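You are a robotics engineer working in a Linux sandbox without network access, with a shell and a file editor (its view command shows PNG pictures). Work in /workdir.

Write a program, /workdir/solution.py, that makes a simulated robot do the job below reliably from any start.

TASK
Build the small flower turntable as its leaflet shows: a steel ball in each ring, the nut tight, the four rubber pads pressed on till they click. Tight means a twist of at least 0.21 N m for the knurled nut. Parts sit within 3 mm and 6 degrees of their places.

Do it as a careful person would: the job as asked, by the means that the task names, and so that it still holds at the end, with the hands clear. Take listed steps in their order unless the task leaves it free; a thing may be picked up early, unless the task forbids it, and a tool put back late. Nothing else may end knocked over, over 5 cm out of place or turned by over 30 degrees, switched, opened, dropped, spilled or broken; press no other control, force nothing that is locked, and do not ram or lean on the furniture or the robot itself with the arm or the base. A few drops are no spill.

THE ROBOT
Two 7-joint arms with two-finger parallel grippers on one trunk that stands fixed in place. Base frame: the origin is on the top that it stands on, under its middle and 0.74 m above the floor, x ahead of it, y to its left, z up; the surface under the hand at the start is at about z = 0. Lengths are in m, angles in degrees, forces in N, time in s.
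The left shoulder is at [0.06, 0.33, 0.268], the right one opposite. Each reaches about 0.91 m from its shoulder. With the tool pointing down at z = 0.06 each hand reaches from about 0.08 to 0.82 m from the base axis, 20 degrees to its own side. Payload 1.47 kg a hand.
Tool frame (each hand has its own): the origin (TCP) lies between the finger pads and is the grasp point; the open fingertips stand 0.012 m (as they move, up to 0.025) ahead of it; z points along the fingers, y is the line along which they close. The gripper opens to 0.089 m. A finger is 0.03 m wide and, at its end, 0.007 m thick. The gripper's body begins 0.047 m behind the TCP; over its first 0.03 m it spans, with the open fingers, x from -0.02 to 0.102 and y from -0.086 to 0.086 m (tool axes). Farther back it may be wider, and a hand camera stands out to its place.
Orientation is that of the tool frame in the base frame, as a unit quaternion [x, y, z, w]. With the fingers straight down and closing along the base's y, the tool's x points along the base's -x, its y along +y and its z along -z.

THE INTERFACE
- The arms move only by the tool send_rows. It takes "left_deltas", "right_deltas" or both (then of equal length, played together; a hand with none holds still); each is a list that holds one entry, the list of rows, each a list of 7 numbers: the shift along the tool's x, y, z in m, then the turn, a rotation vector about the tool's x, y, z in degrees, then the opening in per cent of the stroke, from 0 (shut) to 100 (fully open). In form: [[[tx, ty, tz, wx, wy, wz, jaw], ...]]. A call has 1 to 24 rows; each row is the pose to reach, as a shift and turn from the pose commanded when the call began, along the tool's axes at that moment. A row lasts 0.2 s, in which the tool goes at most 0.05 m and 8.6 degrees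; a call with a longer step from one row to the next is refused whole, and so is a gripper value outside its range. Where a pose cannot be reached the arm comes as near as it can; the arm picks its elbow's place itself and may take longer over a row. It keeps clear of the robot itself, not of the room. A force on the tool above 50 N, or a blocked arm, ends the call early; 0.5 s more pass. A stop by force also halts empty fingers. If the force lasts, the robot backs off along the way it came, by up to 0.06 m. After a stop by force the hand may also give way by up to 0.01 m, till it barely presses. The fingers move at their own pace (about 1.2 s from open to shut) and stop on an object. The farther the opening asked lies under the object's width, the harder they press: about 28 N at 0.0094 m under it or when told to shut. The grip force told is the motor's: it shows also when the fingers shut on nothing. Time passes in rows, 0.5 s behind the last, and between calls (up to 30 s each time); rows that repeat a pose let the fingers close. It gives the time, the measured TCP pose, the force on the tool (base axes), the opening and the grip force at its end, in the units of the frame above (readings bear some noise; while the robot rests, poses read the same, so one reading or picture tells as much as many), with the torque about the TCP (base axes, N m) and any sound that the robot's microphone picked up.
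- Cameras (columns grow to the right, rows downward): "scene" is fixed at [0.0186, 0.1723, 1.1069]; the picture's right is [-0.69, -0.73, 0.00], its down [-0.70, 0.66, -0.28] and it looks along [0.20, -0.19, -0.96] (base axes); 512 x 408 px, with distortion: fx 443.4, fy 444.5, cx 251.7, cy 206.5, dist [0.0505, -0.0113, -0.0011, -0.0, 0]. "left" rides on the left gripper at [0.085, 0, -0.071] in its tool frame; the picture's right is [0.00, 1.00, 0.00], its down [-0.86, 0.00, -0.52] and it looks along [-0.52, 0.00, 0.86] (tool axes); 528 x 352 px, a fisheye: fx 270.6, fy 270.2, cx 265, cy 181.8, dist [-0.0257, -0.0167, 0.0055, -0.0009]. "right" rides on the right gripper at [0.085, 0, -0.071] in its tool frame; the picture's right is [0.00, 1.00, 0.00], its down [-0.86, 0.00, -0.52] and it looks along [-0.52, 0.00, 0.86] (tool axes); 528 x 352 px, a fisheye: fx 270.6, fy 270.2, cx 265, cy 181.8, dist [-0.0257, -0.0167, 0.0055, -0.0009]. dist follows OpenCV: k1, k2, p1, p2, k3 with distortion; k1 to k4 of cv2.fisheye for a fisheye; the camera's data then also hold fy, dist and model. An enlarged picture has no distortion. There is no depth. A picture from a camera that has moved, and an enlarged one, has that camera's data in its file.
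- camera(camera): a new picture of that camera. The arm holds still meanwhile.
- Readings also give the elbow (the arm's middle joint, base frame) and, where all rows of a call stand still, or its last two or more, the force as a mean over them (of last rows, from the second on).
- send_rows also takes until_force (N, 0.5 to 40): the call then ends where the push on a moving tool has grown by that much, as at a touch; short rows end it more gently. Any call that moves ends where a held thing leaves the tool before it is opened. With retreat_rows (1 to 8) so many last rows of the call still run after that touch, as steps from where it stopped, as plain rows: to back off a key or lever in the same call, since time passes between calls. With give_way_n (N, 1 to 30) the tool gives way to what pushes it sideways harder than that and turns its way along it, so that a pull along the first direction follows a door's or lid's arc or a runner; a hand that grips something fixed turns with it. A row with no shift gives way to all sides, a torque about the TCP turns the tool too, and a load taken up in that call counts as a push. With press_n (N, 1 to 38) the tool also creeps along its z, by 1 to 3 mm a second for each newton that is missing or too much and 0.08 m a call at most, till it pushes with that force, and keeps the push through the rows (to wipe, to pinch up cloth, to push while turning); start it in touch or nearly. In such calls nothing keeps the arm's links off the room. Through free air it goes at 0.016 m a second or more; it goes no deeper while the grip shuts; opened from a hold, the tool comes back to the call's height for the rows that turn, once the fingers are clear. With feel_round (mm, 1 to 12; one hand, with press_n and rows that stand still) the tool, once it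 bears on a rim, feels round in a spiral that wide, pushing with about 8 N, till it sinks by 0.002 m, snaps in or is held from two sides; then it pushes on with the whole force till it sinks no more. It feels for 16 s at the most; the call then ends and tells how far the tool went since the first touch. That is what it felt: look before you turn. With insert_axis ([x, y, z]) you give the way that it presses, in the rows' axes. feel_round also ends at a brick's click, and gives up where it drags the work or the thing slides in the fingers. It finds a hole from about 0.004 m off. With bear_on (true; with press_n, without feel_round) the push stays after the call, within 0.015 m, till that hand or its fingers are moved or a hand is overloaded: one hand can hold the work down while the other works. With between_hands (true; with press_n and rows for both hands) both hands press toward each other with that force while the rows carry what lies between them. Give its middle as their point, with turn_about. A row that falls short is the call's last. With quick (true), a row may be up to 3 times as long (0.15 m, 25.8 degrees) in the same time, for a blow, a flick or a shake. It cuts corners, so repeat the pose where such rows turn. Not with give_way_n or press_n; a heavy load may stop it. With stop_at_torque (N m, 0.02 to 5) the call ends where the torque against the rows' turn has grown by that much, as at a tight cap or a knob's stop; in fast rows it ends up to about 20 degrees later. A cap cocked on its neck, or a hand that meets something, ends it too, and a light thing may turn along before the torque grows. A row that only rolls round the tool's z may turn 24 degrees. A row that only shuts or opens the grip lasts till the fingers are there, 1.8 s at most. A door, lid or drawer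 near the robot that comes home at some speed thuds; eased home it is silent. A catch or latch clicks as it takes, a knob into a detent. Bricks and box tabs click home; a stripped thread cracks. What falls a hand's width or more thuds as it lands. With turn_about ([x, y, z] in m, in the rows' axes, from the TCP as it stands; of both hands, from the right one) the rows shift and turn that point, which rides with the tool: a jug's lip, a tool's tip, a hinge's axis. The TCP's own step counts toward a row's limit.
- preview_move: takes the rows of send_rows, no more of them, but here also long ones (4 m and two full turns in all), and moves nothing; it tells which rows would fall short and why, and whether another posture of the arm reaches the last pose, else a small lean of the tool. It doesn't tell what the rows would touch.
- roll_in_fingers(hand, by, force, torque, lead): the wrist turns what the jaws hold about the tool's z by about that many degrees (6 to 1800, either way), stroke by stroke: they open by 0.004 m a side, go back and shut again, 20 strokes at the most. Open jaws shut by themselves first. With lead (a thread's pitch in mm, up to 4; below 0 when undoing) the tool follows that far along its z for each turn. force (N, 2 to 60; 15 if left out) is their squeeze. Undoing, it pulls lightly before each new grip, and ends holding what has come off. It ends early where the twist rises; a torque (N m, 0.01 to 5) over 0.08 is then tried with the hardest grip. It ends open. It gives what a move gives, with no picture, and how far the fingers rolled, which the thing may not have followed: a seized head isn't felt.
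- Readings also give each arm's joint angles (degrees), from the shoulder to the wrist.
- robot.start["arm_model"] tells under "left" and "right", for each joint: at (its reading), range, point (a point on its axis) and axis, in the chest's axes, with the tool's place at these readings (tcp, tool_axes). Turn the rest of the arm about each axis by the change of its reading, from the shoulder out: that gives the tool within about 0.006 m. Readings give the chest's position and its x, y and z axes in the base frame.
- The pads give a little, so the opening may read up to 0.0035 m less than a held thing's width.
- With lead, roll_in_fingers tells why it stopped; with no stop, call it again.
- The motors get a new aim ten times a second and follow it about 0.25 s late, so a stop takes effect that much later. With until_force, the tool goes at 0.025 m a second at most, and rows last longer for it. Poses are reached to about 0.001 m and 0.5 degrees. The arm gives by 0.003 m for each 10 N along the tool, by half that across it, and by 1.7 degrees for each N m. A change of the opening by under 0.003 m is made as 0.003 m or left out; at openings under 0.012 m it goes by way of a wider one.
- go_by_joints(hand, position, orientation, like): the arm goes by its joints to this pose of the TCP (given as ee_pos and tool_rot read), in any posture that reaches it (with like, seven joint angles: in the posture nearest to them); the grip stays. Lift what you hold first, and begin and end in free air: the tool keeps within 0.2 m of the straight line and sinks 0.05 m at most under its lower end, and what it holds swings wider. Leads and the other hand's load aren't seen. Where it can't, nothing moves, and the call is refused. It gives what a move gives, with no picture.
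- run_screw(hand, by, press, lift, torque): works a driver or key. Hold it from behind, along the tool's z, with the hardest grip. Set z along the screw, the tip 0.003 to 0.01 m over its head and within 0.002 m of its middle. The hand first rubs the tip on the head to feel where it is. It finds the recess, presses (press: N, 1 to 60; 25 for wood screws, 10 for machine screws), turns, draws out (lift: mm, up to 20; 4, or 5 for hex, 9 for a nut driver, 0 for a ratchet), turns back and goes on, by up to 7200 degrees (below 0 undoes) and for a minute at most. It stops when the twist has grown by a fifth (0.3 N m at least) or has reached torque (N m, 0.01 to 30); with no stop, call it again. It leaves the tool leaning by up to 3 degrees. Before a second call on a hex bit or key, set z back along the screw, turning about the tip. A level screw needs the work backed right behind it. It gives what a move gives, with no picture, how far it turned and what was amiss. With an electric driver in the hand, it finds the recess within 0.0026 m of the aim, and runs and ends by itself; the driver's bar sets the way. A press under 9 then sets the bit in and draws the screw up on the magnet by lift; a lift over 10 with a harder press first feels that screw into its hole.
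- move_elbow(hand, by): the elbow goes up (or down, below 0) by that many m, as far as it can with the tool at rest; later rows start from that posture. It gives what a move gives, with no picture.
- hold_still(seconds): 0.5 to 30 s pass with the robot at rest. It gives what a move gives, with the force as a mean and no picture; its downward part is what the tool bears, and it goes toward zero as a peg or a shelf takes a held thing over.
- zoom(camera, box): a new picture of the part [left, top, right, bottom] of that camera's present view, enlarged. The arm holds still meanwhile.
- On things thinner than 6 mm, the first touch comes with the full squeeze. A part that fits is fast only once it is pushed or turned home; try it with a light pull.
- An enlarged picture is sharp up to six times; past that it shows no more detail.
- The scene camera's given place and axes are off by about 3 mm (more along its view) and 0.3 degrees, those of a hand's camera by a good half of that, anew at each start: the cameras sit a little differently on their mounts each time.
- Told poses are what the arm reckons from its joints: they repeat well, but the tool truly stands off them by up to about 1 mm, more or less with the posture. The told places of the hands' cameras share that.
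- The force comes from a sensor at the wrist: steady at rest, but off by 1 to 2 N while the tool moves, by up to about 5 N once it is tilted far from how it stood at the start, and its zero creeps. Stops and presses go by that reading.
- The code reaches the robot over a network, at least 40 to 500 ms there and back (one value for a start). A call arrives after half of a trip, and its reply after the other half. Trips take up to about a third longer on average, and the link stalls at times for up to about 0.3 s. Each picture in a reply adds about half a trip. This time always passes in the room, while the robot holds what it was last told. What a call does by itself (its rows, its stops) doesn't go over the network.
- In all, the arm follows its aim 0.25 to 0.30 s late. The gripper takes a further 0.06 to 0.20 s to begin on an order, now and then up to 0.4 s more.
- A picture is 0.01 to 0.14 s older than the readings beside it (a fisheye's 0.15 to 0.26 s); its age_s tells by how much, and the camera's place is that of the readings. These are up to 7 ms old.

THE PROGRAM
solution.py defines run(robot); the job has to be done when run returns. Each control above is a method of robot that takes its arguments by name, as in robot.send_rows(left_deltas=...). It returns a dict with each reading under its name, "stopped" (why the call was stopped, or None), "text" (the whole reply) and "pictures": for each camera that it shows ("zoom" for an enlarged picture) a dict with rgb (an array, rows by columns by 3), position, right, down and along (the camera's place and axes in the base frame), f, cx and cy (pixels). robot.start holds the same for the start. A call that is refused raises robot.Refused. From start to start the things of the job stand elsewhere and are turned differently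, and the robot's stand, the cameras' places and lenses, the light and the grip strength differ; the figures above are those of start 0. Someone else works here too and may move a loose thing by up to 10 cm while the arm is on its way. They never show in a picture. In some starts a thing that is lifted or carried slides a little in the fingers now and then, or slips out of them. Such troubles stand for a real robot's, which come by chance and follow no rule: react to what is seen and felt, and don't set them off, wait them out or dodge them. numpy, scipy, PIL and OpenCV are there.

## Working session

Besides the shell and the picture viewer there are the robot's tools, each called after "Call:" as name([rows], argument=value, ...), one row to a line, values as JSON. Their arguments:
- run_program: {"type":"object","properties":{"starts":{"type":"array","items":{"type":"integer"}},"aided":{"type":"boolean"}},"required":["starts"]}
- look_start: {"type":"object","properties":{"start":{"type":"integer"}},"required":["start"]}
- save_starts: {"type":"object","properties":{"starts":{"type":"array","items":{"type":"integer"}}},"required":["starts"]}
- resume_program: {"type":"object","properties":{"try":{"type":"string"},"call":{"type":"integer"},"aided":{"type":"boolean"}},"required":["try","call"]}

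Start 0 reads:
time: 0.0
left_ee_pos: [0.368, 0.1342, 0.3414]
left_tool_rot: [-0.001, 1.0, 0.0, -0.001]
left_ft_force: [0.0, 0.0, 0.0]
left_moment: [0.0, 0.0, 0.0]
left_finger_gap: 0.0888
left_gripper_force: 0.1
left_joint angles: [57.0, -23.5, -19.5, 119.8, -7.7, 82.7, -139.9]
left_elbow: [0.0359, 0.4002, 0.5561]
right_ee_pos: [0.4188, -0.1975, 0.2614]
right_tool_rot: [0.0, 1.0, 0.0, 0.001]
right_ft_force: [0.0, 0.0, 0.0]
right_moment: [0.0, 0.0, 0.0]
right_finger_gap: 0.0888
right_gripper_force: 0.0
right_joint angles: [34.3, -18.5, -12.5, 129.7, -4.3, 68.4, -156.0]
right_elbow: [0.0299, -0.3639, 0.5619]
chest position: [0.0001, -0.0, 0.2681]
chest axes: [[1.0, 0.0, 0.0], [0.0, 1.0, 0.0], [0.0, 0.0, 1.0]]
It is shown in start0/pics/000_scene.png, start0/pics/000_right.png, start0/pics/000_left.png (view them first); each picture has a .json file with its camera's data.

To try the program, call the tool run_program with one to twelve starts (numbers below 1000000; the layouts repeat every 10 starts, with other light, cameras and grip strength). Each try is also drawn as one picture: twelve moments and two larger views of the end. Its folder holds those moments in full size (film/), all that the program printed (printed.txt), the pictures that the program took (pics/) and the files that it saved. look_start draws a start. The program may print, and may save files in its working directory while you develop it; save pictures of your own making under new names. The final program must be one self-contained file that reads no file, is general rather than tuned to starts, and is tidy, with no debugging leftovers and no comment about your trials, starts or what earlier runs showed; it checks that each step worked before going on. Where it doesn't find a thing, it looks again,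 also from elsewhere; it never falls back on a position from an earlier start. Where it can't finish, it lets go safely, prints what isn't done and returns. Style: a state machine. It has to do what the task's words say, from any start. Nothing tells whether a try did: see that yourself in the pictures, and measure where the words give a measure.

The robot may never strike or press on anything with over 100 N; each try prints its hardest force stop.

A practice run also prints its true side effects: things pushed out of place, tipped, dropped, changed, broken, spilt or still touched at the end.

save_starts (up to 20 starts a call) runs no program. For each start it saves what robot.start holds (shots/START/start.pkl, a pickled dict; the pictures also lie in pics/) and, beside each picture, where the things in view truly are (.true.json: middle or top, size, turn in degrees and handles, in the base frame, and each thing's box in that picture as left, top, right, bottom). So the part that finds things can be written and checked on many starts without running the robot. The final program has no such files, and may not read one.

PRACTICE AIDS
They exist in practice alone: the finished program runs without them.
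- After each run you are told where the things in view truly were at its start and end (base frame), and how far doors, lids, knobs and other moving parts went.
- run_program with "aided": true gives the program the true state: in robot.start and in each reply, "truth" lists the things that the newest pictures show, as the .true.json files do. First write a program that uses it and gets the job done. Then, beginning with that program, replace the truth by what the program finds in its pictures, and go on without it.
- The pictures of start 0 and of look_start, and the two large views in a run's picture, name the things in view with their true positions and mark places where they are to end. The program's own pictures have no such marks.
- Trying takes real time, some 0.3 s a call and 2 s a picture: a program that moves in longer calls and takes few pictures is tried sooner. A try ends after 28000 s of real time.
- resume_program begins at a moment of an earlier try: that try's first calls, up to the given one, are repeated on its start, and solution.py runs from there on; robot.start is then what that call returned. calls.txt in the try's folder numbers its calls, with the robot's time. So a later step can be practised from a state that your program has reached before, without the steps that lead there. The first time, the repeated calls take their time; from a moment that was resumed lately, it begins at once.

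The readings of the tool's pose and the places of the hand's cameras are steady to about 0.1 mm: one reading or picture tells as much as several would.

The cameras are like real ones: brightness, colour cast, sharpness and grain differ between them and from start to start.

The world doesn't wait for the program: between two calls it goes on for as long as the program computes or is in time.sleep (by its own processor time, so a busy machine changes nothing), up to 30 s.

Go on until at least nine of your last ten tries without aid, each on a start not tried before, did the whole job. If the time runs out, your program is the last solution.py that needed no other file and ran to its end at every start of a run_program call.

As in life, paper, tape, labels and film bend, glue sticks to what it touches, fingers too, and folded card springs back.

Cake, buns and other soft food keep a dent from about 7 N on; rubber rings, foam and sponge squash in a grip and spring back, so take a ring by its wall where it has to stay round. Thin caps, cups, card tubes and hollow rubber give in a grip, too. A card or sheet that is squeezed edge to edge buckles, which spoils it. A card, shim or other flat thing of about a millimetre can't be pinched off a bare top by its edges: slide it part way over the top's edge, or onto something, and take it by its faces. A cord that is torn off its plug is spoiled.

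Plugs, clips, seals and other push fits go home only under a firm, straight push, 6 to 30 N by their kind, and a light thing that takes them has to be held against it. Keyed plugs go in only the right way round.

```bash
cd /workdir; ls -laR . | head -60; cat start0/pics/*.json; nproc; python3 -V
```

```text
.:
total 16
drwxr-xr-x  4 agent agent 4096 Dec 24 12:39 .
drwxr-xr-x 22 root  root  4096 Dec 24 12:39 ..
drwxr-xr-x  2 agent agent 4096 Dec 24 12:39 pics
drwxr-xr-x  3 agent agent 4096 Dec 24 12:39 start0

./pics:
total 8
drwxr-xr-x 2 agent agent 4096 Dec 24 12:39 .
drwxr-xr-x 4 agent agent 4096 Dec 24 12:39 ..

./start0:
total 12
drwxr-xr-x 3 agent agent 4096 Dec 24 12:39 .
drwxr-xr-x 4 agent agent 4096 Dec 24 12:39 ..
drwxr-xr-x 2 agent agent 4096 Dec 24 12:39 pics

./start0/pics:
total 820
drwxr-xr-x 2 agent agent   4096 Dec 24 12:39 .
drwxr-xr-x 3 agent agent   4096 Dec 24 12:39 ..
-rw-r--r-- 1 agent agent    272 Jan  1  1970 000_left.json
-rw-r--r-- 1 agent agent 280604 Jan  1  1970 000_left.png
-rw-r--r-- 1 agent agent    269 Jan  1  1970 000_right.json
-rw-r--r-- 1 agent agent 245561 Jan  1  1970 000_right.png
-rw-r--r-- 1 agent agent    276 Jan  1  1970 000_scene.json
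-rw-r--r-- 1 agent agent 290654 Jan  1  1970 000_scene.png
{"position": [0.283, 0.1337, 0.4125], "right": [-0.0025, 1.0, 0.0001], "down": [0.8562, 0.0021, 0.5167], "along": [0.5167, 0.0014, -0.8562], "f": 270.6, "cx": 265.0, "cy": 181.8, "fy": 270.2, "dist": [-0.0257, -0.0167, 0.0055, -0.0009], "model": "fisheye", "age_s": 0.232}{"position": [0.333, -0.1977, 0.3319], "right": [0.0003, 1.0, 0.0001], "down": [0.8548, -0.0003, 0.5189], "along": [0.5189, 0.0, -0.8549], "f": 270.6, "cx": 265.0, "cy": 181.8, "fy": 270.2, "dist": [-0.0257, -0.0167, 0.0055, -0.0009], "model": "fisheye", "age_s": 0.22}{"position": [0.0186, 0.1723, 1.1069], "right": [-0.6884, -0.7253, 0.0], "down": [-0.6958, 0.6604, -0.2824], "along": [0.2049, -0.1944, -0.9593], "f": 443.4, "cx": 251.7, "cy": 206.5, "fy": 444.5, "dist": [0.0505, -0.0113, -0.0011, -0.0, 0], "model": "radial", "age_s": 0.089}2
Python 3.13.15
```

View /workdir/start0/pics/000_scene.png

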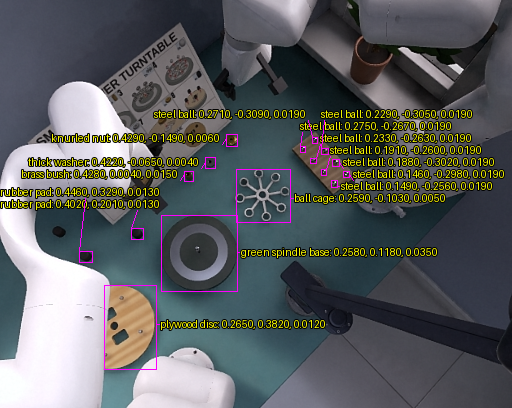

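View /workdir/start0/pics/000_right.png

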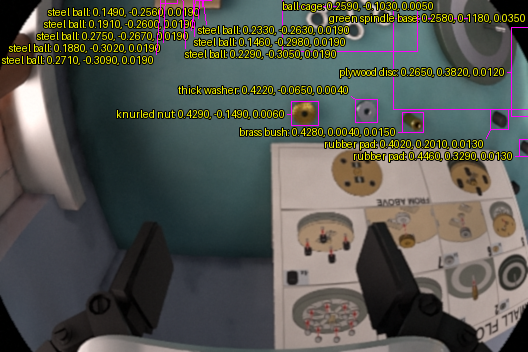

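View /workdir/start0/pics/000_left.png

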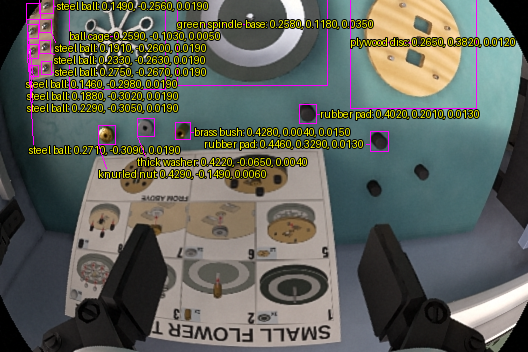

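Call:
save_starts(starts=[0,1,2,3,4,5,6,7,8,9,10,11,12,13,14,15,16,17,18,19])

```text
shots/0: start.pkl, pics/000_scene.true.json, pics/000_right.true.json, pics/000_left.true.json
shots/1: start.pkl, pics/000_scene.true.json, pics/000_right.true.json, pics/000_left.true.json
shots/2: start.pkl, pics/000_scene.true.json, pics/000_right.true.json, pics/000_left.true.json
shots/3: start.pkl, pics/000_scene.true.json, pics/000_right.true.json, pics/000_left.true.json
shots/4: start.pkl, pics/000_scene.true.json, pics/000_right.true.json, pics/000_left.true.json
shots/5: start.pkl, pics/000_scene.true.json, pics/000_right.true.json, pics/000_left.true.json
shots/6: start.pkl, pics/000_scene.true.json, pics/000_right.true.json, pics/000_left.true.json
start 7: the simulator could not run this start; take another
shots/8: start.pkl, pics/000_scene.true.json, pics/000_right.true.json, pics/000_left.true.json
shots/9: start.pkl, pics/000_scene.true.json, pics/000_right.true.json, pics/000_left.true.json
shots/10: start.pkl, pics/000_scene.true.json, pics/000_right.true.json, pics/000_left.true.json
shots/11: start.pkl, pics/000_scene.true.json, pics/000_right.true.json, pics/000_left.true.json
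shots/12: start.pkl, pics/000_scene.true.json, pics/000_right.true.json, pics/000_left.true.json
shots/13: start.pkl, pics/000_scene.true.json, pics/000_right.true.json, pics/000_left.true.json
shots/14: start.pkl, pics/000_scene.true.json, pics/000_right.true.json, pics/000_left.true.json
shots/15: start.pkl, pics/000_scene.true.json, pics/000_right.true.json, pics/000_left.true.json
shots/16: start.pkl, pics/000_scene.true.json, pics/000_right.true.json, pics/000_left.true.json
shots/17: start.pkl, pics/000_scene.true.json, pics/000_right.true.json, pics/000_left.true.json
shots/18: start.pkl, pics/000_scene.true.json, pics/000_right.true.json, pics/000_left.true.json
shots/19: start.pkl, pics/000_scene.true.json, pics/000_right.true.json, pics/000_left.true.json
```

```bash
cd /workdir; ls -R shots | head -40; ls pics | head; cat shots/0/*.true.json | head -300
```

```text
shots:
0
1
10
11
12
13
14
15
16
17
18
19
2
3
4
5
6
8
9

shots/0:
pics
start.pkl

shots/0/pics:
000_left.json
000_left.png
000_left.true.json
000_right.json
000_right.png
000_right.true.json
000_scene.json
000_scene.png
000_scene.true.json

shots/1:
pics
start.pkl
cat: 'shots/0/*.true.json': No such file or directory
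```

```bash
cd /workdir; cat shots/0/pics/000_scene.true.json; echo; cat shots/0/pics/000_left.true.json; echo; python3 -c "
import pickle
s=pickle.load(open('shots/0/start.pkl','rb'))
for k,v in s.items():
    if k=='pictures':
        for c,p in v.items(): print(c,{a:(b if a!='rgb' else b.shape) for a,b in p.items()})
    else: print(k,repr(v))
"; pip list 2>/dev/null; free -g
```

```text
{"time_s": 0.0, "things": [{"name": "green spindle base", "centre": [0.258, 0.118, 0.035], "size": [0.19, 0.19, 0.069], "yaw": -81.0, "tilt": 0, "foot_top_z": [0.0, 0.069], "box": [161, 215, 237, 291]}, {"name": "brass bush", "centre": [0.428, 0.004, 0.015], "size": [0.018, 0.018, 0.029], "yaw": -106.0, "tilt": 0, "foot_top_z": [0.0, 0.029], "box": [184, 171, 193, 181]}, {"name": "ball cage", "centre": [0.259, -0.103, 0.005], "size": [0.144, 0.144, 0.009], "yaw": -79.0, "tilt": 0, "foot_top_z": [0.0, 0.009], "box": [236, 169, 290, 222]}, {"name": "steel ball", "centre": [0.149, -0.256, 0.019], "size": [0.016, 0.016, 0.016], "yaw": -95.0, "tilt": 0, "foot_top_z": [0.011, 0.027], "box": [331, 180, 337, 187]}, {"name": "steel ball", "centre": [0.191, -0.26, 0.019], "size": [0.016, 0.016, 0.016], "yaw": -95.0, "tilt": 0, "foot_top_z": [0.011, 0.027], "box": [321, 169, 326, 175]}, {"name": "steel ball", "centre": [0.233, -0.263, 0.019], "size": [0.016, 0.016, 0.016], "yaw": -95.0, "tilt": 0, "foot_top_z": [0.011, 0.027], "box": [310, 158, 316, 163]}, {"name": "steel ball", "centre": [0.275, -0.267, 0.019], "size": [0.016, 0.016, 0.016], "yaw": -95.0, "tilt": 0, "foot_top_z": [0.011, 0.027], "box": [300, 146, 305, 152]}, {"name": "steel ball", "centre": [0.146, -0.298, 0.019], "size": [0.016, 0.016, 0.016], "yaw": -95.0, "tilt": 0, "foot_top_z": [0.011, 0.027], "box": [343, 171, 349, 177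]}, {"name": "steel ball", "centre": [0.188, -0.302, 0.019], "size": [0.016, 0.016, 0.016], "yaw": -95.0, "tilt": 0, "foot_top_z": [0.011, 0.027], "box": [332, 159, 339, 166]}, {"name": "steel ball", "centre": [0.229, -0.305, 0.019], "size": [0.016, 0.016, 0.016], "yaw": -95.0, "tilt": 0, "foot_top_z": [0.011, 0.027], "box": [321, 148, 328, 154]}, {"name": "steel ball", "centre": [0.271, -0.309, 0.019], "size": [0.016, 0.016, 0.016], "yaw": -95.0, "tilt": 0, "foot_top_z": [0.011, 0.027], "box": [312, 137, 317, 143]}, {"name": "plywood disc", "centre": [0.265, 0.382, 0.012], "size": [0.19, 0.19, 0.023], "yaw": -100.0, "tilt": 0, "foot_top_z": [0.0, 0.023], "box": [104, 285, 156, 369]}, {"name": "thick washer", "centre": [0.422, -0.065, 0.004], "size": [0.028, 0.028, 0.008], "yaw": -100.0, "tilt": 0, "foot_top_z": [0.0, 0.008], "box": [205, 157, 215, 168]}, {"name": "knurled nut", "centre": [0.429, -0.149, 0.006], "size": [0.03, 0.03, 0.012], "yaw": -58.0, "tilt": 0, "foot_top_z": [0.0, 0.012], "box": [226, 134, 237, 146]}, {"name": "rubber pad", "centre": [0.402, 0.201, 0.013], "size": [0.024, 0.024, 0.025], "yaw": -77.0, "tilt": 0, "foot_top_z": [0.0, 0.025], "box": [131, 228, 143, 239]}, {"name": "rubber pad", "centre": [0.446, 0.329, 0.013], "size": [0.024, 0.024, 0.025], "yaw": -95.0, "tilt": 0, "foot_top_z": [0.0, 0.025], "box": [79, 251, 92, 262]}]}
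{"time_s": 0.0, "things": [{"name": "green spindle base", "centre": [0.258, 0.118, 0.035], "size": [0.19, 0.19, 0.069], "yaw": -81.0, "tilt": 0, "foot_top_z": [0.0, 0.069], "box": [177, -39, 327, 85]}, {"name": "brass bush", "centre": [0.428, 0.004, 0.015], "size": [0.018, 0.018, 0.029], "yaw": -106.0, "tilt": 0, "foot_top_z": [0.0, 0.029], "box": [175, 122, 190, 139]}, {"name": "ball cage", "centre": [0.259, -0.103, 0.005], "size": [0.144, 0.144, 0.009], "yaw": -79.0, "tilt": 0, "foot_top_z": [0.0, 0.009], "box": [69, -15, 165, 89]}, {"name": "steel ball", "centre": [0.149, -0.256, 0.019], "size": [0.016, 0.016, 0.016], "yaw": -95.0, "tilt": 0, "foot_top_z": [0.011, 0.027], "box": [39, -2, 53, 13]}, {"name": "steel ball", "centre": [0.191, -0.26, 0.019], "size": [0.016, 0.016, 0.016], "yaw": -95.0, "tilt": 0, "foot_top_z": [0.011, 0.027], "box": [39, 19, 51, 32]}, {"name": "steel ball", "centre": [0.233, -0.263, 0.019], "size": [0.016, 0.016, 0.016], "yaw": -95.0, "tilt": 0, "foot_top_z": [0.011, 0.027], "box": [39, 40, 50, 53]}, {"name": "steel ball", "centre": [0.275, -0.267, 0.019], "size": [0.016, 0.016, 0.016], "yaw": -95.0, "tilt": 0, "foot_top_z": [0.011, 0.027], "box": [41, 61, 51, 74]}, {"name": "steel ball", "centre": [0.146, -0.298, 0.019], "size": [0.016, 0.016, 0.016], "yaw": -95.0, "tilt": 0, "foot_top_z": [0.011, 0.027], "box": [26, 3, 40, 19]}, {"name": "steel ball", "centre": [0.188, -0.302, 0.019], "size": [0.016, 0.016, 0.016], "yaw": -95.0, "tilt": 0, "foot_top_z": [0.011, 0.027], "box": [27, 24, 38, 38]}, {"name": "steel ball", "centre": [0.229, -0.305, 0.019], "size": [0.016, 0.016, 0.016], "yaw": -95.0, "tilt": 0, "foot_top_z": [0.011, 0.027], "box": [27, 44, 38, 58]}, {"name": "steel ball", "centre": [0.271, -0.309, 0.019], "size": [0.016, 0.016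, 0.016], "yaw": -95.0, "tilt": 0, "foot_top_z": [0.011, 0.027], "box": [29, 65, 38, 76]}, {"name": "plywood disc", "centre": [0.265, 0.382, 0.012], "size": [0.19, 0.19, 0.023], "yaw": -100.0, "tilt": 0, "foot_top_z": [0.0, 0.023], "box": [350, -29, 476, 108]}, {"name": "thick washer", "centre": [0.422, -0.065, 0.004], "size": [0.028, 0.028, 0.008], "yaw": -100.0, "tilt": 0, "foot_top_z": [0.0, 0.008], "box": [137, 118, 154, 136]}, {"name": "knurled nut", "centre": [0.429, -0.149, 0.006], "size": [0.03, 0.03, 0.012], "yaw": -58.0, "tilt": 0, "foot_top_z": [0.0, 0.012], "box": [98, 125, 115, 144]}, {"name": "rubber pad", "centre": [0.402, 0.201, 0.013], "size": [0.024, 0.024, 0.025], "yaw": -77.0, "tilt": 0, "foot_top_z": [0.0, 0.025], "box": [299, 104, 316, 123]}, {"name": "rubber pad", "centre": [0.446, 0.329, 0.013], "size": [0.024, 0.024, 0.025], "yaw": -95.0, "tilt": 0, "foot_top_z": [0.0, 0.025], "box": [370, 131, 388, 151]}]}
stopped None
text 'time: 0.0\nleft_ee_pos: [0.368, 0.1342, 0.3414]\nleft_tool_rot: [-0.001, 1.0, 0.0, -0.001]\nleft_ft_force: [0.0, 0.0, 0.0]\nleft_moment: [0.0, 0.0, 0.0]\nleft_finger_gap: 0.0888\nleft_gripper_force: 0.1\nleft_joint angles: [57.0, -23.5, -19.5, 119.8, -7.7, 82.7, -139.9]\nleft_elbow: [0.0359, 0.4002, 0.5561]\nright_ee_pos: [0.4188, -0.1975, 0.2614]\nright_tool_rot: [0.0, 1.0, 0.0, 0.001]\nright_ft_force: [0.0, 0.0, 0.0]\nright_moment: [0.0, 0.0, 0.0]\nright_finger_gap: 0.0888\nright_gripper_force: 0.0\nright_joint angles: [34.3, -18.5, -12.5, 129.7, -4.3, 68.4, -156.0]\nright_elbow: [0.0299, -0.3639, 0.5619]\nchest position: [0.0001, -0.0, 0.2681]\nchest axes: [[1.0, 0.0, 0.0], [0.0, 1.0, 0.0], [0.0, 0.0, 1.0]]'
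time 0.0
left_ee_pos [0.368, 0.1342, 0.3414]
left_tool_rot [-0.001, 1.0, 0.0, -0.001]
left_ft_force [0.0, 0.0, 0.0]
left_moment [0.0, 0.0, 0.0]
left_finger_gap 0.0888
left_gripper_force 0.1
left_joint angles [57.0, -23.5, -19.5, 119.8, -7.7, 82.7, -139.9]
left_elbow [0.0359, 0.4002, 0.5561]
right_ee_pos [0.4188, -0.1975, 0.2614]
right_tool_rot [0.0, 1.0, 0.0, 0.001]
right_ft_force [0.0, 0.0, 0.0]
right_moment [0.0, 0.0, 0.0]
right_finger_gap 0.0888
right_gripper_force 0.0
right_joint angles [34.3, -18.5, -12.5, 129.7, -4.3, 68.4, -156.0]
right_elbow [0.0299, -0.3639, 0.5619]
chest position [0.0001, -0.0, 0.2681]
chest axes [[1.0, 0.0, 0.0], [0.0, 1.0, 0.0], [0.0, 0.0, 1.0]]
scene {'position': array([0.0186, 0.1723, 1.1069]), 'right': array([-0.6884, -0.7253,  0.    ]), 'down': array([-0.6958,  0.6604, -0.2824]), 'along': array([ 0.2049, -0.1944, -0.9593]), 'f': 443.4, 'cx': 251.7, 'cy': 206.5, 'fy': 444.5, 'dist': array([ 0.0505, -0.0113, -0.0011, -0.    ,  0.    ]), 'model': 'radial', 'age_s': 0.089, 'rgb': (408, 512, 3)}
right {'position': array([ 0.333 , -0.1977,  0.3319]), 'right': array([3.e-04, 1.e+00, 1.e-04]), 'down': array([ 8.548e-01, -3.000e-04,  5.189e-01]), 'along': array([ 0.5189,  0.    , -0.8549]), 'f': 270.6, 'cx': 265.0, 'cy': 181.8, 'fy': 270.2, 'dist': array([-0.0257, -0.0167,  0.0055, -0.0009]), 'model': 'fisheye', 'age_s': 0.22, 'rgb': (352, 528, 3)}
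left {'position': array([0.283 , 0.1337, 0.4125]), 'right': array([-2.5e-03,  1.0e+00,  1.0e-04]), 'down': array([0.8562, 0.0021, 0.5167]), 'along': array([ 0.5167,  0.0014, -0.8562]), 'f': 270.6, 'cx': 265.0, 'cy': 181.8, 'fy': 270.2, 'dist': array([-0.0257, -0.0167,  0.0055, -0.0009]), 'model': 'fisheye', 'age_s': 0.232, 'rgb': (352, 528, 3)}
arm_model {'left': {'at': [56.97, -23.51, -19.49, 119.78, -7.67, 82.66, -139.86], 'range': [[-175.0, 175.0], [-116.0, 118.0], [-175.0, 175.0], [-3.0, 181.0], [-175.0, 175.0], [-95.0, 178.0], [-175.0, 175.0]], 'point': [[0.06, 0.33, 0.0], [0.06, 0.33, 0.0], [-0.0037, 0.428, 0.2687], [0.0357, 0.3995, 0.2885], [0.3102, 0.1828, 0.3204], [0.3102, 0.1828, 0.3204], [0.3683, 0.134, 0.2233]], 'axis': [[0.0, 0.0, -1.0], [0.8384, 0.545, 0.0], [0.2175, -0.3345, -0.917], [0.6237, 0.7703, -0.1331], [-0.7597, 0.6374, 0.129], [0.6427, 0.7661, -0.0007], [0.0014, -0.0003, 1.0]], 'slides': [False, False, False, False, False, False, False], 'tcp': [0.368, 0.134, 0.0735], 'tool_axes': [[-1.0, -0.0026, 0.0014], [-0.0026, 1.0, 0.0003], [-0.0014, 0.0003, -1.0]]}, 'right': {'at': [34.33, -18.5, -12.53, 129.7, -4.27, 68.37, -156.0], 'range': [[-175.0, 175.0], [-116.0, 118.0], [-175.0, 175.0], [-3.0, 181.0], [-175.0, 175.0], [-95.0, 178.0], [-175.0, 175.0]], 'point': [[0.06, -0.33, 0.0], [0.06, -0.33, 0.0], [-0.0168, -0.3824, 0.2779], [0.0298, -0.3644, 0.2942], [0.3491, -0.2286, 0.2402], [0.3491, -0.2286, 0.2402], [0.4186, -0.1977, 0.1433]], 'axis': [[0.0, 0.0, 1.0], [-0.5639, 0.8258, 0.0], [-0.262, -0.1789, 0.9483], [-0.3806, 0.9222, 0.0688], [0.8497, 0.3781, -0.3675], [-0.4067, 0.9135, -0.0004], [0.0013, 0.0001, -1.0]], 'slides': [False, False, False, False, False, False, False], 'tcp': [0.4188, -0.1977, -0.0065], 'tool_axes': [[-1.0, 0.0001, -0.0013], [0.0001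, 1.0, 0.0001], [0.0013, 0.0001, -1.0]]}}
               total        used        free      shared  buff/cache   available
Mem:               3           0           3           0           0           3
Swap:              0           0           0
```

```bash
cd /workdir; python3 -c "
from PIL import Image
ids=[0,1,2,3,4,5,6,8,9,17]
for name,sub in (('a',ids[:6]),('b',ids[6:]+[10,11])):
    W=Image.new('RGB',(512*3,408*2))
    for i,s in enumerate(sub):
        W.paste(Image.open(f'shots/{s}/pics/000_scene.png'),(512*(i%3),408*(i//3)))
    W.save(f'/tmp/m{name}.png')
"
```

```text
(no output)
```

View /tmp/ma.png

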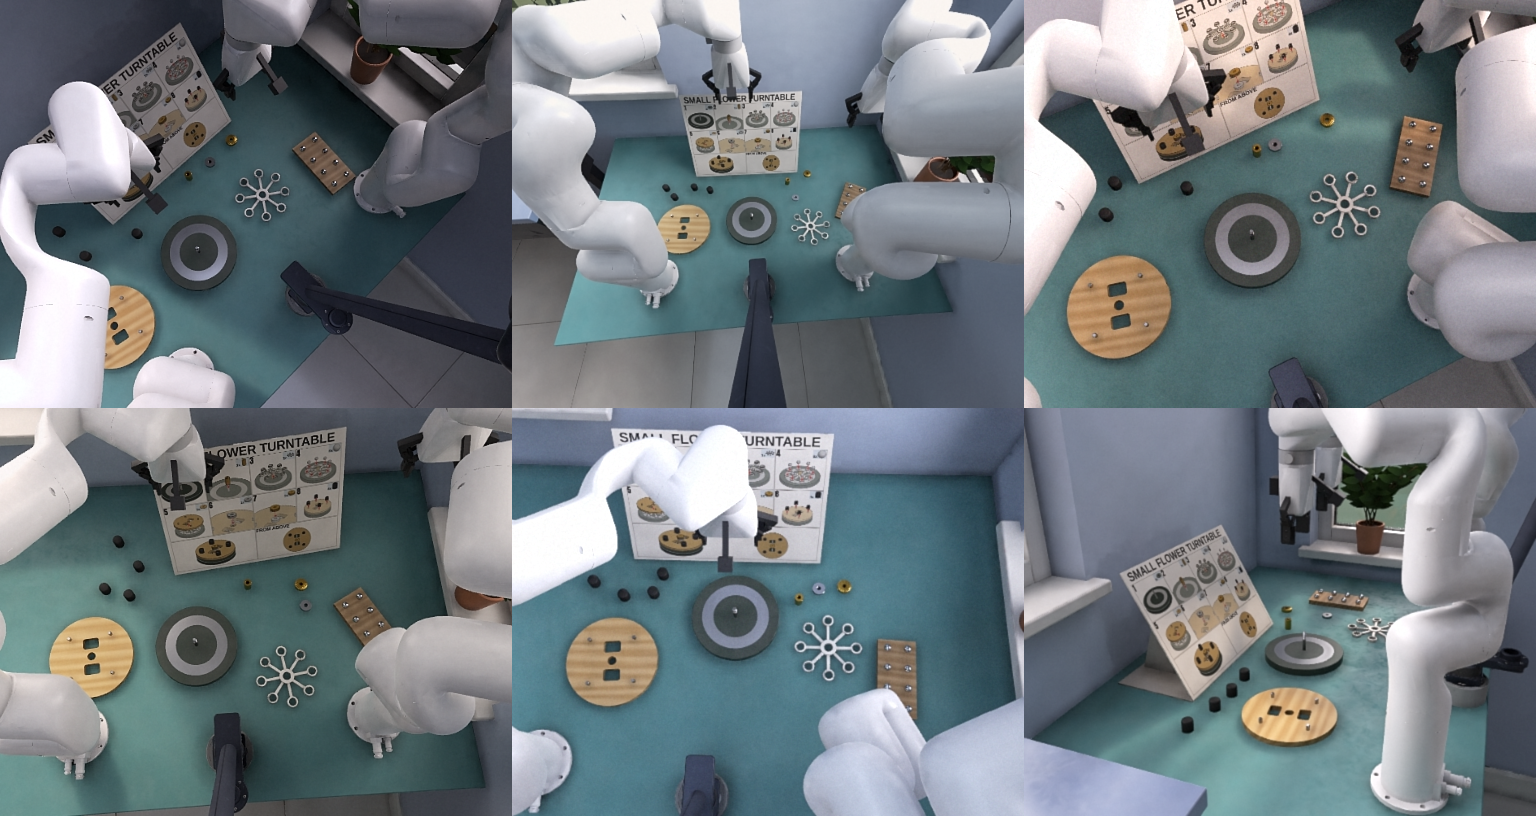

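View /tmp/mb.png

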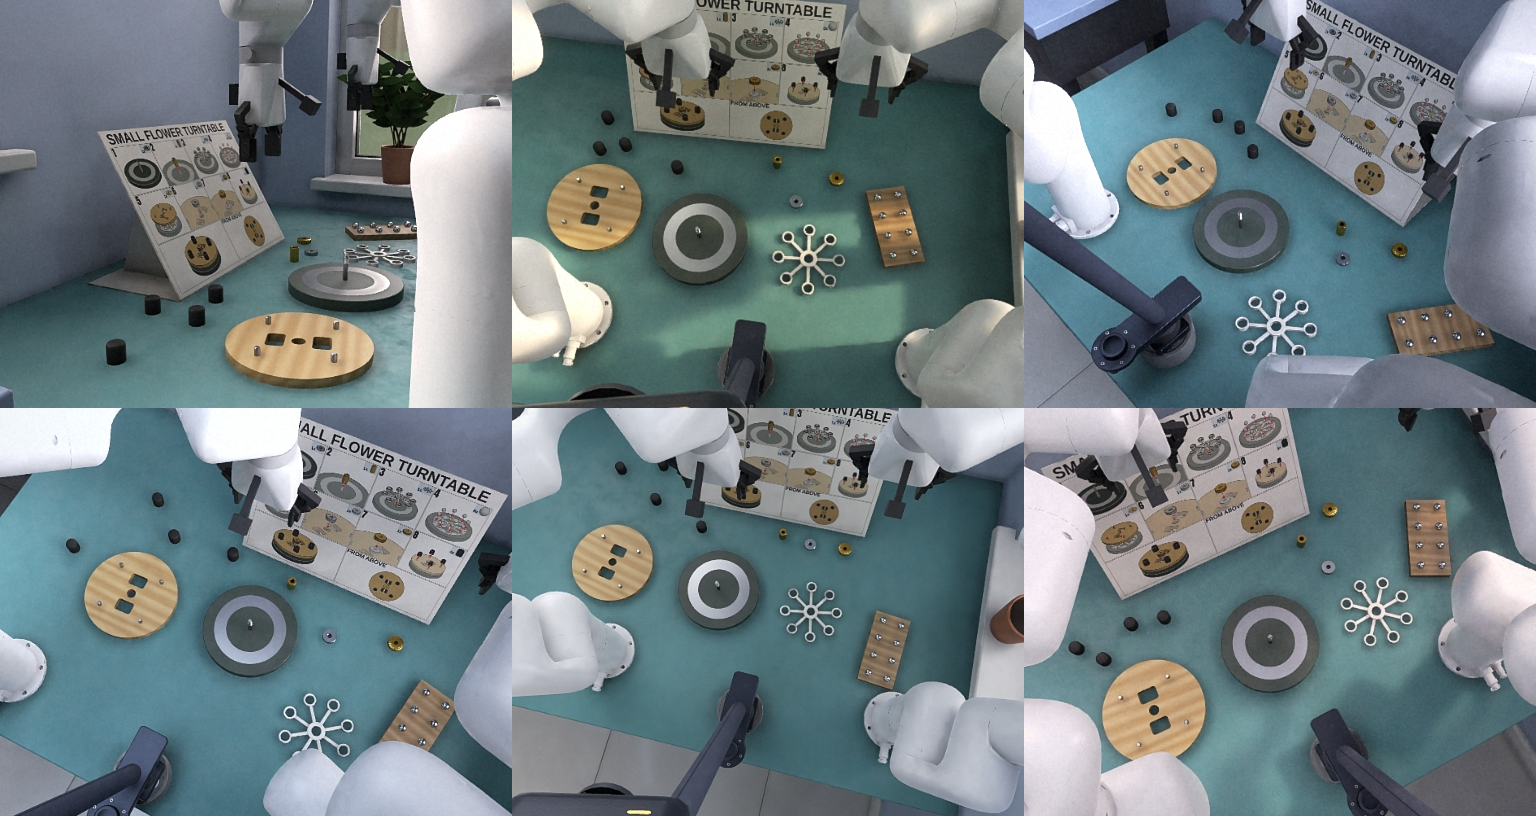

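```bash
cd /workdir; cat > /tmp/tab.py <<'E'
import json,glob,pickle
for s in [0,1,2,3,4,5,6,17,8,9,10,11]:
    T={}
    for c in ('scene','left','right'):
        for t in json.load(open(f'shots/{s}/pics/000_{c}.true.json'))['things']:
            T[(t['name'],tuple(t['centre']))]=t
    st=pickle.load(open(f'shots/{s}/start.pkl','rb'))
    print('==',s,st['left_ee_pos'],st['right_ee_pos'],st['chest position'], st['arm_model']['left']['point'][0],st['left_joint angles'],st['right_joint angles'])
    for n in sorted(set(k[0] for k in T)):
        L=[t for k,t in T.items() if k[0]==n]
        print('  ',n,L[0]['size'],L[0]['foot_top_z'],[(t['centre'][0],t['centre'][1],t['yaw']) if n!='steel ball' else tuple(t['centre'][:2]) for t in L])
    for c,p in st['pictures'].items(): print('    cam',c,p['position'],p['f'],p['cx'],p['cy'],p['rgb'].shape,p.get('model'))
E
python3 /tmp/tab.py; python3 -c "
import cv2,scipy,numpy;print(cv2.__version__,scipy.__version__,numpy.__version__)
try:
    import matplotlib;print('mpl')
except Exception as e: print(e)"
```

```text
== 0 [0.368, 0.1342, 0.3414] [0.4188, -0.1975, 0.2614] [0.0001, -0.0, 0.2681] [0.06, 0.33, 0.0] [57.0, -23.5, -19.5, 119.8, -7.7, 82.7, -139.9] [34.3, -18.5, -12.5, 129.7, -4.3, 68.4, -156.0]
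   ball cage [0.144, 0.144, 0.009] [0.0, 0.009] [(0.259, -0.103, -79.0)]
   brass bush [0.018, 0.018, 0.029] [0.0, 0.029] [(0.428, 0.004, -106.0)]
   green spindle base [0.19, 0.19, 0.069] [0.0, 0.069] [(0.258, 0.118, -81.0)]
   knurled nut [0.03, 0.03, 0.012] [0.0, 0.012] [(0.429, -0.149, -58.0)]
   plywood disc [0.19, 0.19, 0.023] [0.0, 0.023] [(0.265, 0.382, -100.0)]
   rubber pad [0.024, 0.024, 0.025] [0.0, 0.025] [(0.402, 0.201, -77.0), (0.446, 0.329, -95.0)]
   steel ball [0.016, 0.016, 0.016] [0.011, 0.027] [(0.149, -0.256), (0.191, -0.26), (0.233, -0.263), (0.275, -0.267), (0.146, -0.298), (0.188, -0.302), (0.229, -0.305), (0.271, -0.309)]
   thick washer [0.028, 0.028, 0.008] [0.0, 0.008] [(0.422, -0.065, -100.0)]
    cam scene [0.0186 0.1723 1.1069] 443.4 251.7 206.5 (408, 512, 3) radial
    cam right [ 0.333  -0.1977  0.3319] 270.6 265.0 181.8 (352, 528, 3) fisheye
    cam left [0.283  0.1337 0.4125] 270.6 265.0 181.8 (352, 528, 3) fisheye
== 1 [0.5464, 0.0392, 0.2953] [0.4067, -0.347, 0.3048] [0.0002, -0.0, 0.2679] [0.06, 0.33, 0.0] [3.4, 20.8, 34.7, 82.9, -11.9, 80.0, -141.6] [-54.1, -35.5, 39.0, 128.0, 21.7, 81.6, 155.9]
   ball cage [0.144, 0.144, 0.009] [0.0, 0.009] [(0.204, -0.203, -87.0)]
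   brass bush [0.018, 0.018, 0.029] [0.0, 0.029] [(0.4, -0.14, -107.0)]
   green spindle base [0.19, 0.19, 0.069] [0.0, 0.069] [(0.243, 0.013, -86.0)]
   knurled nut [0.03, 0.03, 0.012] [0.0, 0.012] [(0.437, -0.228, -65.0)]
   plywood disc [0.19, 0.19, 0.023] [0.0, 0.023] [(0.23, 0.264, -93.0)]
   rubber pad [0.024, 0.024, 0.025] [0.0, 0.025] [(0.385, 0.173, -68.0), (0.402, 0.236, -91.0)]
   steel ball [0.016, 0.016, 0.016] [0.011, 0.027] [(0.243, -0.326), (0.281, -0.346), (0.318, -0.365), (0.355, -0.384), (0.224, -0.363), (0.261, -0.383), (0.298, -0.402), (0.336, -0.422)]
   thick washer [0.028, 0.028, 0.008] [0.0, 0.008] [(0.329, -0.164, -106.0)]
    cam scene [-0.0973 -0.0046  0.7879] 225.6 251.7 206.5 (408, 512, 3) radial
    cam right [ 0.322  -0.3461  0.3753] 270.6 265.0 181.8 (352, 528, 3) fisheye
    cam left [0.4612 0.0393 0.3661] 270.6 265.0 181.8 (352, 528, 3) fisheye
== 2 [0.4624, -0.0042, 0.29] [0.3973, -0.4213, 0.2965] [0.0001, -0.0, 0.2682] [0.06, 0.33, 0.0] [30.1, 8.8, 10.5, 96.3, -1.7, 75.1, -139.0] [-61.3, -32.8, 36.2, 129.2, 19.1, 79.0, 146.5]
   ball cage [0.144, 0.144, 0.009] [0.0, 0.009] [(0.3, -0.25, -86.0)]
   brass bush [0.018, 0.018, 0.029] [0.0, 0.029] [(0.478, -0.138, -96.0)]
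   green spindle base [0.19, 0.19, 0.069] [0.0, 0.069] [(0.311, -0.052, -88.0)]
   knurled nut [0.03, 0.03, 0.012] [0.0, 0.012] [(0.482, -0.303, -106.0)]
   plywood disc [0.19, 0.19, 0.023] [0.0, 0.023] [(0.301, 0.227, -104.0)]
   rubber pad [0.024, 0.024, 0.025] [0.0, 0.025] [(0.464, 0.024, -112.0), (0.48, 0.189, -91.0)]
   steel ball [0.016, 0.016, 0.016] [0.011, 0.027] [(0.295, -0.376), (0.327, -0.402), (0.36, -0.429), (0.392, -0.456), (0.268, -0.408), (0.3, -0.435), (0.333, -0.462), (0.365, -0.488)]
   thick washer [0.028, 0.028, 0.008] [0.0, 0.008] [(0.478, -0.179, -91.0)]
    cam scene [0.0352 0.035  1.0521] 547.3 251.7 206.5 (408, 512, 3) radial
    cam right [ 0.3124 -0.4218  0.3674] 270.6 265.0 181.8 (352, 528, 3) fisheye
    cam left [ 0.3775 -0.0041  0.3605] 270.6 265.0 181.8 (352, 528, 3) fisheye
== 3 [0.5087, 0.0581, 0.2669] [0.4784, -0.414, 0.3287] [0.0, -0.0001, 0.2679] [0.06, 0.33, 0.0] [5.6, 10.4, 28.1, 99.2, -5.1, 71.7, -145.2] [-57.5, -14.0, 40.7, 111.2, 9.3, 79.6, 160.6]
   ball cage [0.144, 0.144, 0.009] [0.0, 0.009] [(0.159, -0.139, -82.0)]
   brass bush [0.018, 0.018, 0.029] [0.0, 0.029] [(0.389, -0.062, -69.0)]
   green spindle base [0.19, 0.19, 0.069] [0.0, 0.069] [(0.244, 0.066, -98.0)]
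   knurled nut [0.03, 0.03, 0.012] [0.0, 0.012] [(0.383, -0.193, -65.0)]
   plywood disc [0.19, 0.19, 0.023] [0.0, 0.023] [(0.234, 0.31, -85.0)]
   rubber pad [0.024, 0.024, 0.025] [0.0, 0.025] [(0.454, 0.203, -66.0), (0.379, 0.225, -126.0)]
   steel ball [0.016, 0.016, 0.016] [0.011, 0.027] [(0.209, -0.354), (0.245, -0.334), (0.282, -0.313), (0.319, -0.293), (0.229, -0.391), (0.266, -0.371), (0.302, -0.35), (0.339, -0.33)]
   thick washer [0.028, 0.028, 0.008] [0.0, 0.008] [(0.329, -0.2, -79.0)]
    cam scene [-0.0317 -0.0358  1.0696] 465.2 251.7 206.5 (408, 512, 3) radial
    cam right [ 0.3938 -0.4139  0.3993] 270.6 265.0 181.8 (352, 528, 3) fisheye
    cam left [0.4236 0.0583 0.3377] 270.6 265.0 181.8 (352, 528, 3) fisheye
== 4 [0.4602, -0.045, 0.2244] [0.1695, -0.6027, 0.4131] [-0.0, 0.0001, 0.2679] [0.06, 0.33, 0.0] [31.9, 15.5, 12.7, 98.3, -3.7, 66.5, -134.4] [-61.0, -32.7, -4.5, 115.9, -2.5, 96.7, 114.8]
   ball cage [0.144, 0.144, 0.009] [0.0, 0.009] [(0.31, -0.25, -90.0)]
   brass bush [0.018, 0.018, 0.029] [0.0, 0.029] [(0.415, -0.186, -83.0)]
   green spindle base [0.19, 0.19, 0.069] [0.0, 0.069] [(0.372, -0.048, -85.0)]
   knurled nut [0.03, 0.03, 0.012] [0.0, 0.012] [(0.45, -0.287, -112.0)]
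   plywood disc [0.19, 0.19, 0.023] [0.0, 0.023] [(0.268, 0.209, -85.0)]
   rubber pad [0.024, 0.024, 0.025] [0.0, 0.025] [(0.423, 0.135, -79.0), (0.415, 0.199, -103.0)]
   steel ball [0.016, 0.016, 0.016] [0.011, 0.027] [(0.184, -0.368), (0.226, -0.37), (0.268, -0.372), (0.31, -0.374), (0.182, -0.41), (0.224, -0.412), (0.266, -0.414), (0.308, -0.416)]
   thick washer [0.028, 0.028, 0.008] [0.0, 0.008] [(0.445, -0.231, -74.0)]
    cam scene [ 0.0069 -0.1127  1.1491] 547.3 251.7 206.5 (408, 512, 3) radial
    cam right [ 0.0849 -0.6023  0.4839] 270.6 265.0 181.8 (352, 528, 3) fisheye
    cam left [ 0.3754 -0.0446  0.2952] 270.6 265.0 181.8 (352, 528, 3) fisheye
== 5 [0.3905, -0.0326, 0.3102] [0.422, -0.3859, 0.3018] [-0.0001, -0.0001, 0.2681] [0.06, 0.33, 0.0] [43.1, 2.1, 4.6, 100.9, -0.2, 76.9, -132.2] [-59.0, -30.4, 39.9, 125.7, 19.3, 79.2, 153.1]
   ball cage [0.144, 0.144, 0.009] [0.0, 0.009] [(0.237, -0.248, -84.0)]
   brass bush [0.018, 0.018, 0.029] [0.0, 0.029] [(0.458, -0.18, -90.0)]
   green spindle base [0.19, 0.19, 0.069] [0.0, 0.069] [(0.367, -0.041, -81.0)]
   knurled nut [0.03, 0.03, 0.012] [0.0, 0.012] [(0.501, -0.287, -99.0)]
   plywood disc [0.19, 0.19, 0.023] [0.0, 0.023] [(0.314, 0.212, -83.0)]
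   rubber pad [0.024, 0.024, 0.025] [0.0, 0.025] [(0.459, 0.106, -95.0), (0.457, 0.177, -77.0)]
   steel ball [0.016, 0.016, 0.016] [0.011, 0.027] [(0.315, -0.386), (0.357, -0.386), (0.399, -0.385), (0.441, -0.385), (0.315, -0.428), (0.357, -0.428), (0.399, -0.427), (0.441, -0.427)]
   thick washer [0.028, 0.028, 0.008] [0.0, 0.008] [(0.381, -0.292, -98.0)]
    cam scene [0.0095 1.0857 0.6291] 547.3 251.7 206.5 (408, 512, 3) radial
    cam right [ 0.3375 -0.3855  0.3725] 270.6 265.0 181.8 (352, 528, 3) fisheye
    cam left [ 0.3052 -0.0323  0.381 ] 270.6 265.0 181.8 (352, 528, 3) fisheye
== 6 [0.458, -0.0632, 0.2236] [0.4072, -0.4843, 0.2969] [-0.0001, -0.0001, 0.2679] [0.06, 0.33, 0.0] [32.8, 17.9, 13.8, 95.3, -4.5, 67.4, -132.4] [-66.4, -24.3, 35.4, 124.5, 14.2, 76.2, 143.0]
   ball cage [0.144, 0.144, 0.009] [0.0, 0.009] [(0.289, -0.255, -87.0)]
   brass bush [0.018, 0.018, 0.029] [0.0, 0.029] [(0.431, -0.156, -82.0)]
   green spindle base [0.19, 0.19, 0.069] [0.0, 0.069] [(0.289, -0.042, -91.0)]
   knurled nut [0.03, 0.03, 0.012] [0.0, 0.012] [(0.462, -0.284, -75.0)]
   plywood disc [0.19, 0.19, 0.023] [0.0, 0.023] [(0.275, 0.192, -73.0)]
   rubber pad [0.024, 0.024, 0.025] [0.0, 0.025] [(0.459, 0.096, -51.0), (0.521, 0.179, -65.0)]
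   steel ball [0.016, 0.016, 0.016] [0.011, 0.027] [(0.259, -0.452), (0.294, -0.429), (0.329, -0.406), (0.364, -0.383), (0.282, -0.487), (0.317, -0.464), (0.352, -0.441), (0.387, -0.418)]
   thick washer [0.028, 0.028, 0.008] [0.0, 0.008] [(0.417, -0.215, -75.0)]
    cam scene [0.0243 0.8057 0.3256] 547.3 251.7 206.5 (408, 512, 3) radial
    cam right [ 0.3212 -0.4839  0.3679] 270.6 265.0 181.8 (352, 528, 3) fisheye
    cam left [ 0.373  -0.0635  0.2947] 270.6 265.0 181.8 (352, 528, 3) fisheye
== 17 [0.4625, -0.0207, 0.2783] [0.5031, -0.4388, 0.2444] [0.0001, -0.0, 0.2681] [0.06, 0.33, 0.0] [30.6, 11.1, 11.6, 95.2, -2.3, 73.9, -137.3] [-17.7, -3.2, 3.8, 117.8, 0.3, 65.2, 166.1]
   ball cage [0.144, 0.144, 0.009] [0.0, 0.009] [(0.213, -0.251, -99.0)]
   brass bush [0.018, 0.018, 0.029] [0.0, 0.029] [(0.464, -0.084, -116.0)]
   green spindle base [0.19, 0.19, 0.069] [0.0, 0.069] [(0.337, -0.051, -89.0)]
   knurled nut [0.03, 0.03, 0.012] [0.0, 0.012] [(0.441, -0.323, -121.0)]
   plywood disc [0.19, 0.19, 0.023] [0.0, 0.023] [(0.3, 0.204, -88.0)]
   rubber pad [0.024, 0.024, 0.025] [0.0, 0.025] [(0.472, 0.057, -100.0), (0.454, 0.188, -128.0)]
   steel ball [0.016, 0.016, 0.016] [0.011, 0.027] [(0.247, -0.383), (0.288, -0.391), (0.33, -0.4), (0.371, -0.408), (0.239, -0.424), (0.28, -0.433), (0.321, -0.441), (0.362, -0.449)]
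   thick washer [0.028, 0.028, 0.008] [0.0, 0.008] [(0.397, -0.199, -105.0)]
    cam scene [ 0.0295 -0.208   1.0585] 547.3 251.7 206.5 (408, 512, 3) radial
    cam right [ 0.4177 -0.438   0.3148] 270.6 265.0 181.8 (352, 528, 3) fisheye
    cam left [ 0.3772 -0.0204  0.3491] 270.6 265.0 181.8 (352, 528, 3) fisheye
== 8 [0.4325, 0.1641, 0.2551] [0.4424, -0.1349, 0.2782] [0.0002, 0.0002, 0.2677] [0.06, 0.33, 0.0] [57.2, -14.9, -30.3, 125.8, -8.1, 67.4, -149.2] [57.1, -10.6, -27.8, 118.6, -5.2, 70.9, -148.6]
   ball cage [0.144, 0.144, 0.009] [0.0, 0.009] [(0.228, -0.09, -86.0)]
   brass bush [0.018, 0.018, 0.029] [0.0, 0.029] [(0.428, -0.002, -87.0)]
   green spindle base [0.19, 0.19, 0.069] [0.0, 0.069] [(0.24, 0.13, -93.0)]
   knurled nut [0.03, 0.03, 0.012] [0.0, 0.012] [(0.41, -0.131, -94.0)]
   plywood disc [0.19, 0.19, 0.023] [0.0, 0.023] [(0.28, 0.356, -93.0)]
   rubber pad [0.024, 0.024, 0.025] [0.0, 0.025] [(0.389, 0.207, -98.0), (0.428, 0.328, -76.0)]
   steel ball [0.016, 0.016, 0.016] [0.011, 0.027] [(0.254, -0.252), (0.294, -0.24), (0.334, -0.229), (0.374, -0.217), (0.265, -0.293), (0.306, -0.281), (0.346, -0.269), (0.386, -0.257)]
   thick washer [0.028, 0.028, 0.008] [0.0, 0.008] [(0.347, -0.052, -115.0)]
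    cam scene [-0.0927 -0.0384  0.999 ] 517.4 251.7 206.5 (408, 512, 3) radial
    cam right [ 0.3585 -0.1348  0.349 ] 270.6 265.0 181.8 (352, 528, 3) fisheye
    cam left [0.3476 0.1644 0.3261] 270.6 265.0 181.8 (352, 528, 3) fisheye
== 9 [0.4357, 0.1568, 0.2935] [0.3882, -0.2524, 0.2958] [-0.0001, 0.0002, 0.2679] [0.06, 0.33, 0.0] [39.9, -13.0, -13.6, 119.5, -3.2, 73.1, -152.5] [42.3, -30.6, -23.0, 131.7, -11.8, 77.1, -155.1]
   ball cage [0.144, 0.144, 0.009] [0.0, 0.009] [(0.149, -0.12, -96.0)]
   brass bush [0.018, 0.018, 0.029] [0.0, 0.029] [(0.385, -0.069, -122.0)]
   green spindle base [0.19, 0.19, 0.069] [0.0, 0.069] [(0.247, 0.072, -91.0)]
   knurled nut [0.03, 0.03, 0.012] [0.0, 0.012] [(0.428, -0.181, -93.0)]
   plywood disc [0.19, 0.19, 0.023] [0.0, 0.023] [(0.248, 0.289, -93.0)]
   rubber pad [0.024, 0.024, 0.025] [0.0, 0.025] [(0.408, 0.205, -67.0), (0.439, 0.28, -116.0)]
   steel ball [0.016, 0.016, 0.016] [0.011, 0.027] [(0.306, -0.273), (0.34, -0.298), (0.373, -0.323), (0.407, -0.348), (0.281, -0.306), (0.315, -0.332), (0.348, -0.357), (0.382, -0.382)]
   thick washer [0.028, 0.028, 0.008] [0.0, 0.008] [(0.339, -0.114, -80.0)]
    cam scene [-0.1446 -0.4092  0.9013] 547.3 251.7 206.5 (408, 512, 3) radial
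    cam right [ 0.3035 -0.2528  0.3663] 270.6 265.0 181.8 (352, 528, 3) fisheye
    cam left [0.3506 0.157  0.3641] 270.6 265.0 181.8 (352, 528, 3) fisheye
== 10 [0.3703, 0.1271, 0.3026] [0.4276, -0.1781, 0.3316] [-0.0, -0.0001, 0.268] [0.06, 0.33, 0.0] [57.9, -22.7, -20.6, 125.4, -8.0, 76.1, -139.3] [83.3, -26.6, -48.4, 115.4, -19.7, 83.4, -139.4]
   ball cage [0.144, 0.144, 0.009] [0.0, 0.009] [(0.259, -0.103, -79.0)]
   brass bush [0.018, 0.018, 0.029] [0.0, 0.029] [(0.428, 0.004, -106.0)]
   green spindle base [0.19, 0.19, 0.069] [0.0, 0.069] [(0.258, 0.118, -81.0)]
   knurled nut [0.03, 0.03, 0.012] [0.0, 0.012] [(0.429, -0.149, -58.0)]
   plywood disc [0.19, 0.19, 0.023] [0.0, 0.023] [(0.265, 0.382, -100.0)]
   rubber pad [0.024, 0.024, 0.025] [0.0, 0.025] [(0.402, 0.201, -77.0), (0.446, 0.329, -95.0)]
   steel ball [0.016, 0.016, 0.016] [0.011, 0.027] [(0.149, -0.256), (0.191, -0.26), (0.233, -0.263), (0.275, -0.267), (0.146, -0.298), (0.188, -0.302), (0.229, -0.305), (0.271, -0.309)]
   thick washer [0.028, 0.028, 0.008] [0.0, 0.008] [(0.422, -0.065, -100.0)]
    cam scene [-0.0352 -0.0653  1.0831] 476.1 251.7 206.5 (408, 512, 3) radial
    cam right [ 0.3422 -0.1788  0.4024] 270.6 265.0 181.8 (352, 528, 3) fisheye
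    cam left [0.2855 0.127  0.3736] 270.6 265.0 181.8 (352, 528, 3) fisheye
== 11 [0.5236, 0.0907, 0.273] [0.4041, -0.3605, 0.2983] [0.0001, 0.0002, 0.2681] [0.06, 0.33, 0.0] [4.5, 9.5, 24.8, 98.9, -4.1, 72.6, -149.8] [-55.0, -35.3, 38.3, 129.3, 21.3, 80.4, 154.2]
   ball cage [0.144, 0.144, 0.009] [0.0, 0.009] [(0.204, -0.203, -87.0)]
   brass bush [0.018, 0.018, 0.029] [0.0, 0.029] [(0.4, -0.14, -107.0)]
   green spindle base [0.19, 0.19, 0.069] [0.0, 0.069] [(0.243, 0.013, -86.0)]
   knurled nut [0.03, 0.03, 0.012] [0.0, 0.012] [(0.437, -0.228, -65.0)]
   plywood disc [0.19, 0.19, 0.023] [0.0, 0.023] [(0.23, 0.264, -93.0)]
   rubber pad [0.024, 0.024, 0.025] [0.0, 0.025] [(0.385, 0.173, -68.0), (0.402, 0.236, -91.0)]
   steel ball [0.016, 0.016, 0.016] [0.011, 0.027] [(0.243, -0.326), (0.281, -0.346), (0.318, -0.365), (0.355, -0.384), (0.224, -0.363), (0.261, -0.383), (0.298, -0.402), (0.336, -0.422)]
   thick washer [0.028, 0.028, 0.008] [0.0, 0.008] [(0.329, -0.164, -106.0)]
    cam scene [0.0357 0.1152 1.0484] 547.3 251.7 206.5 (408, 512, 3) radial
    cam right [ 0.3196 -0.3608  0.3691] 270.6 265.0 181.8 (352, 528, 3) fisheye
    cam left [0.4388 0.0909 0.3439] 270.6 265.0 181.8 (352, 528, 3) fisheye
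4.12.0 1.16.1 2.3.5
No module named 'matplotlib'
```

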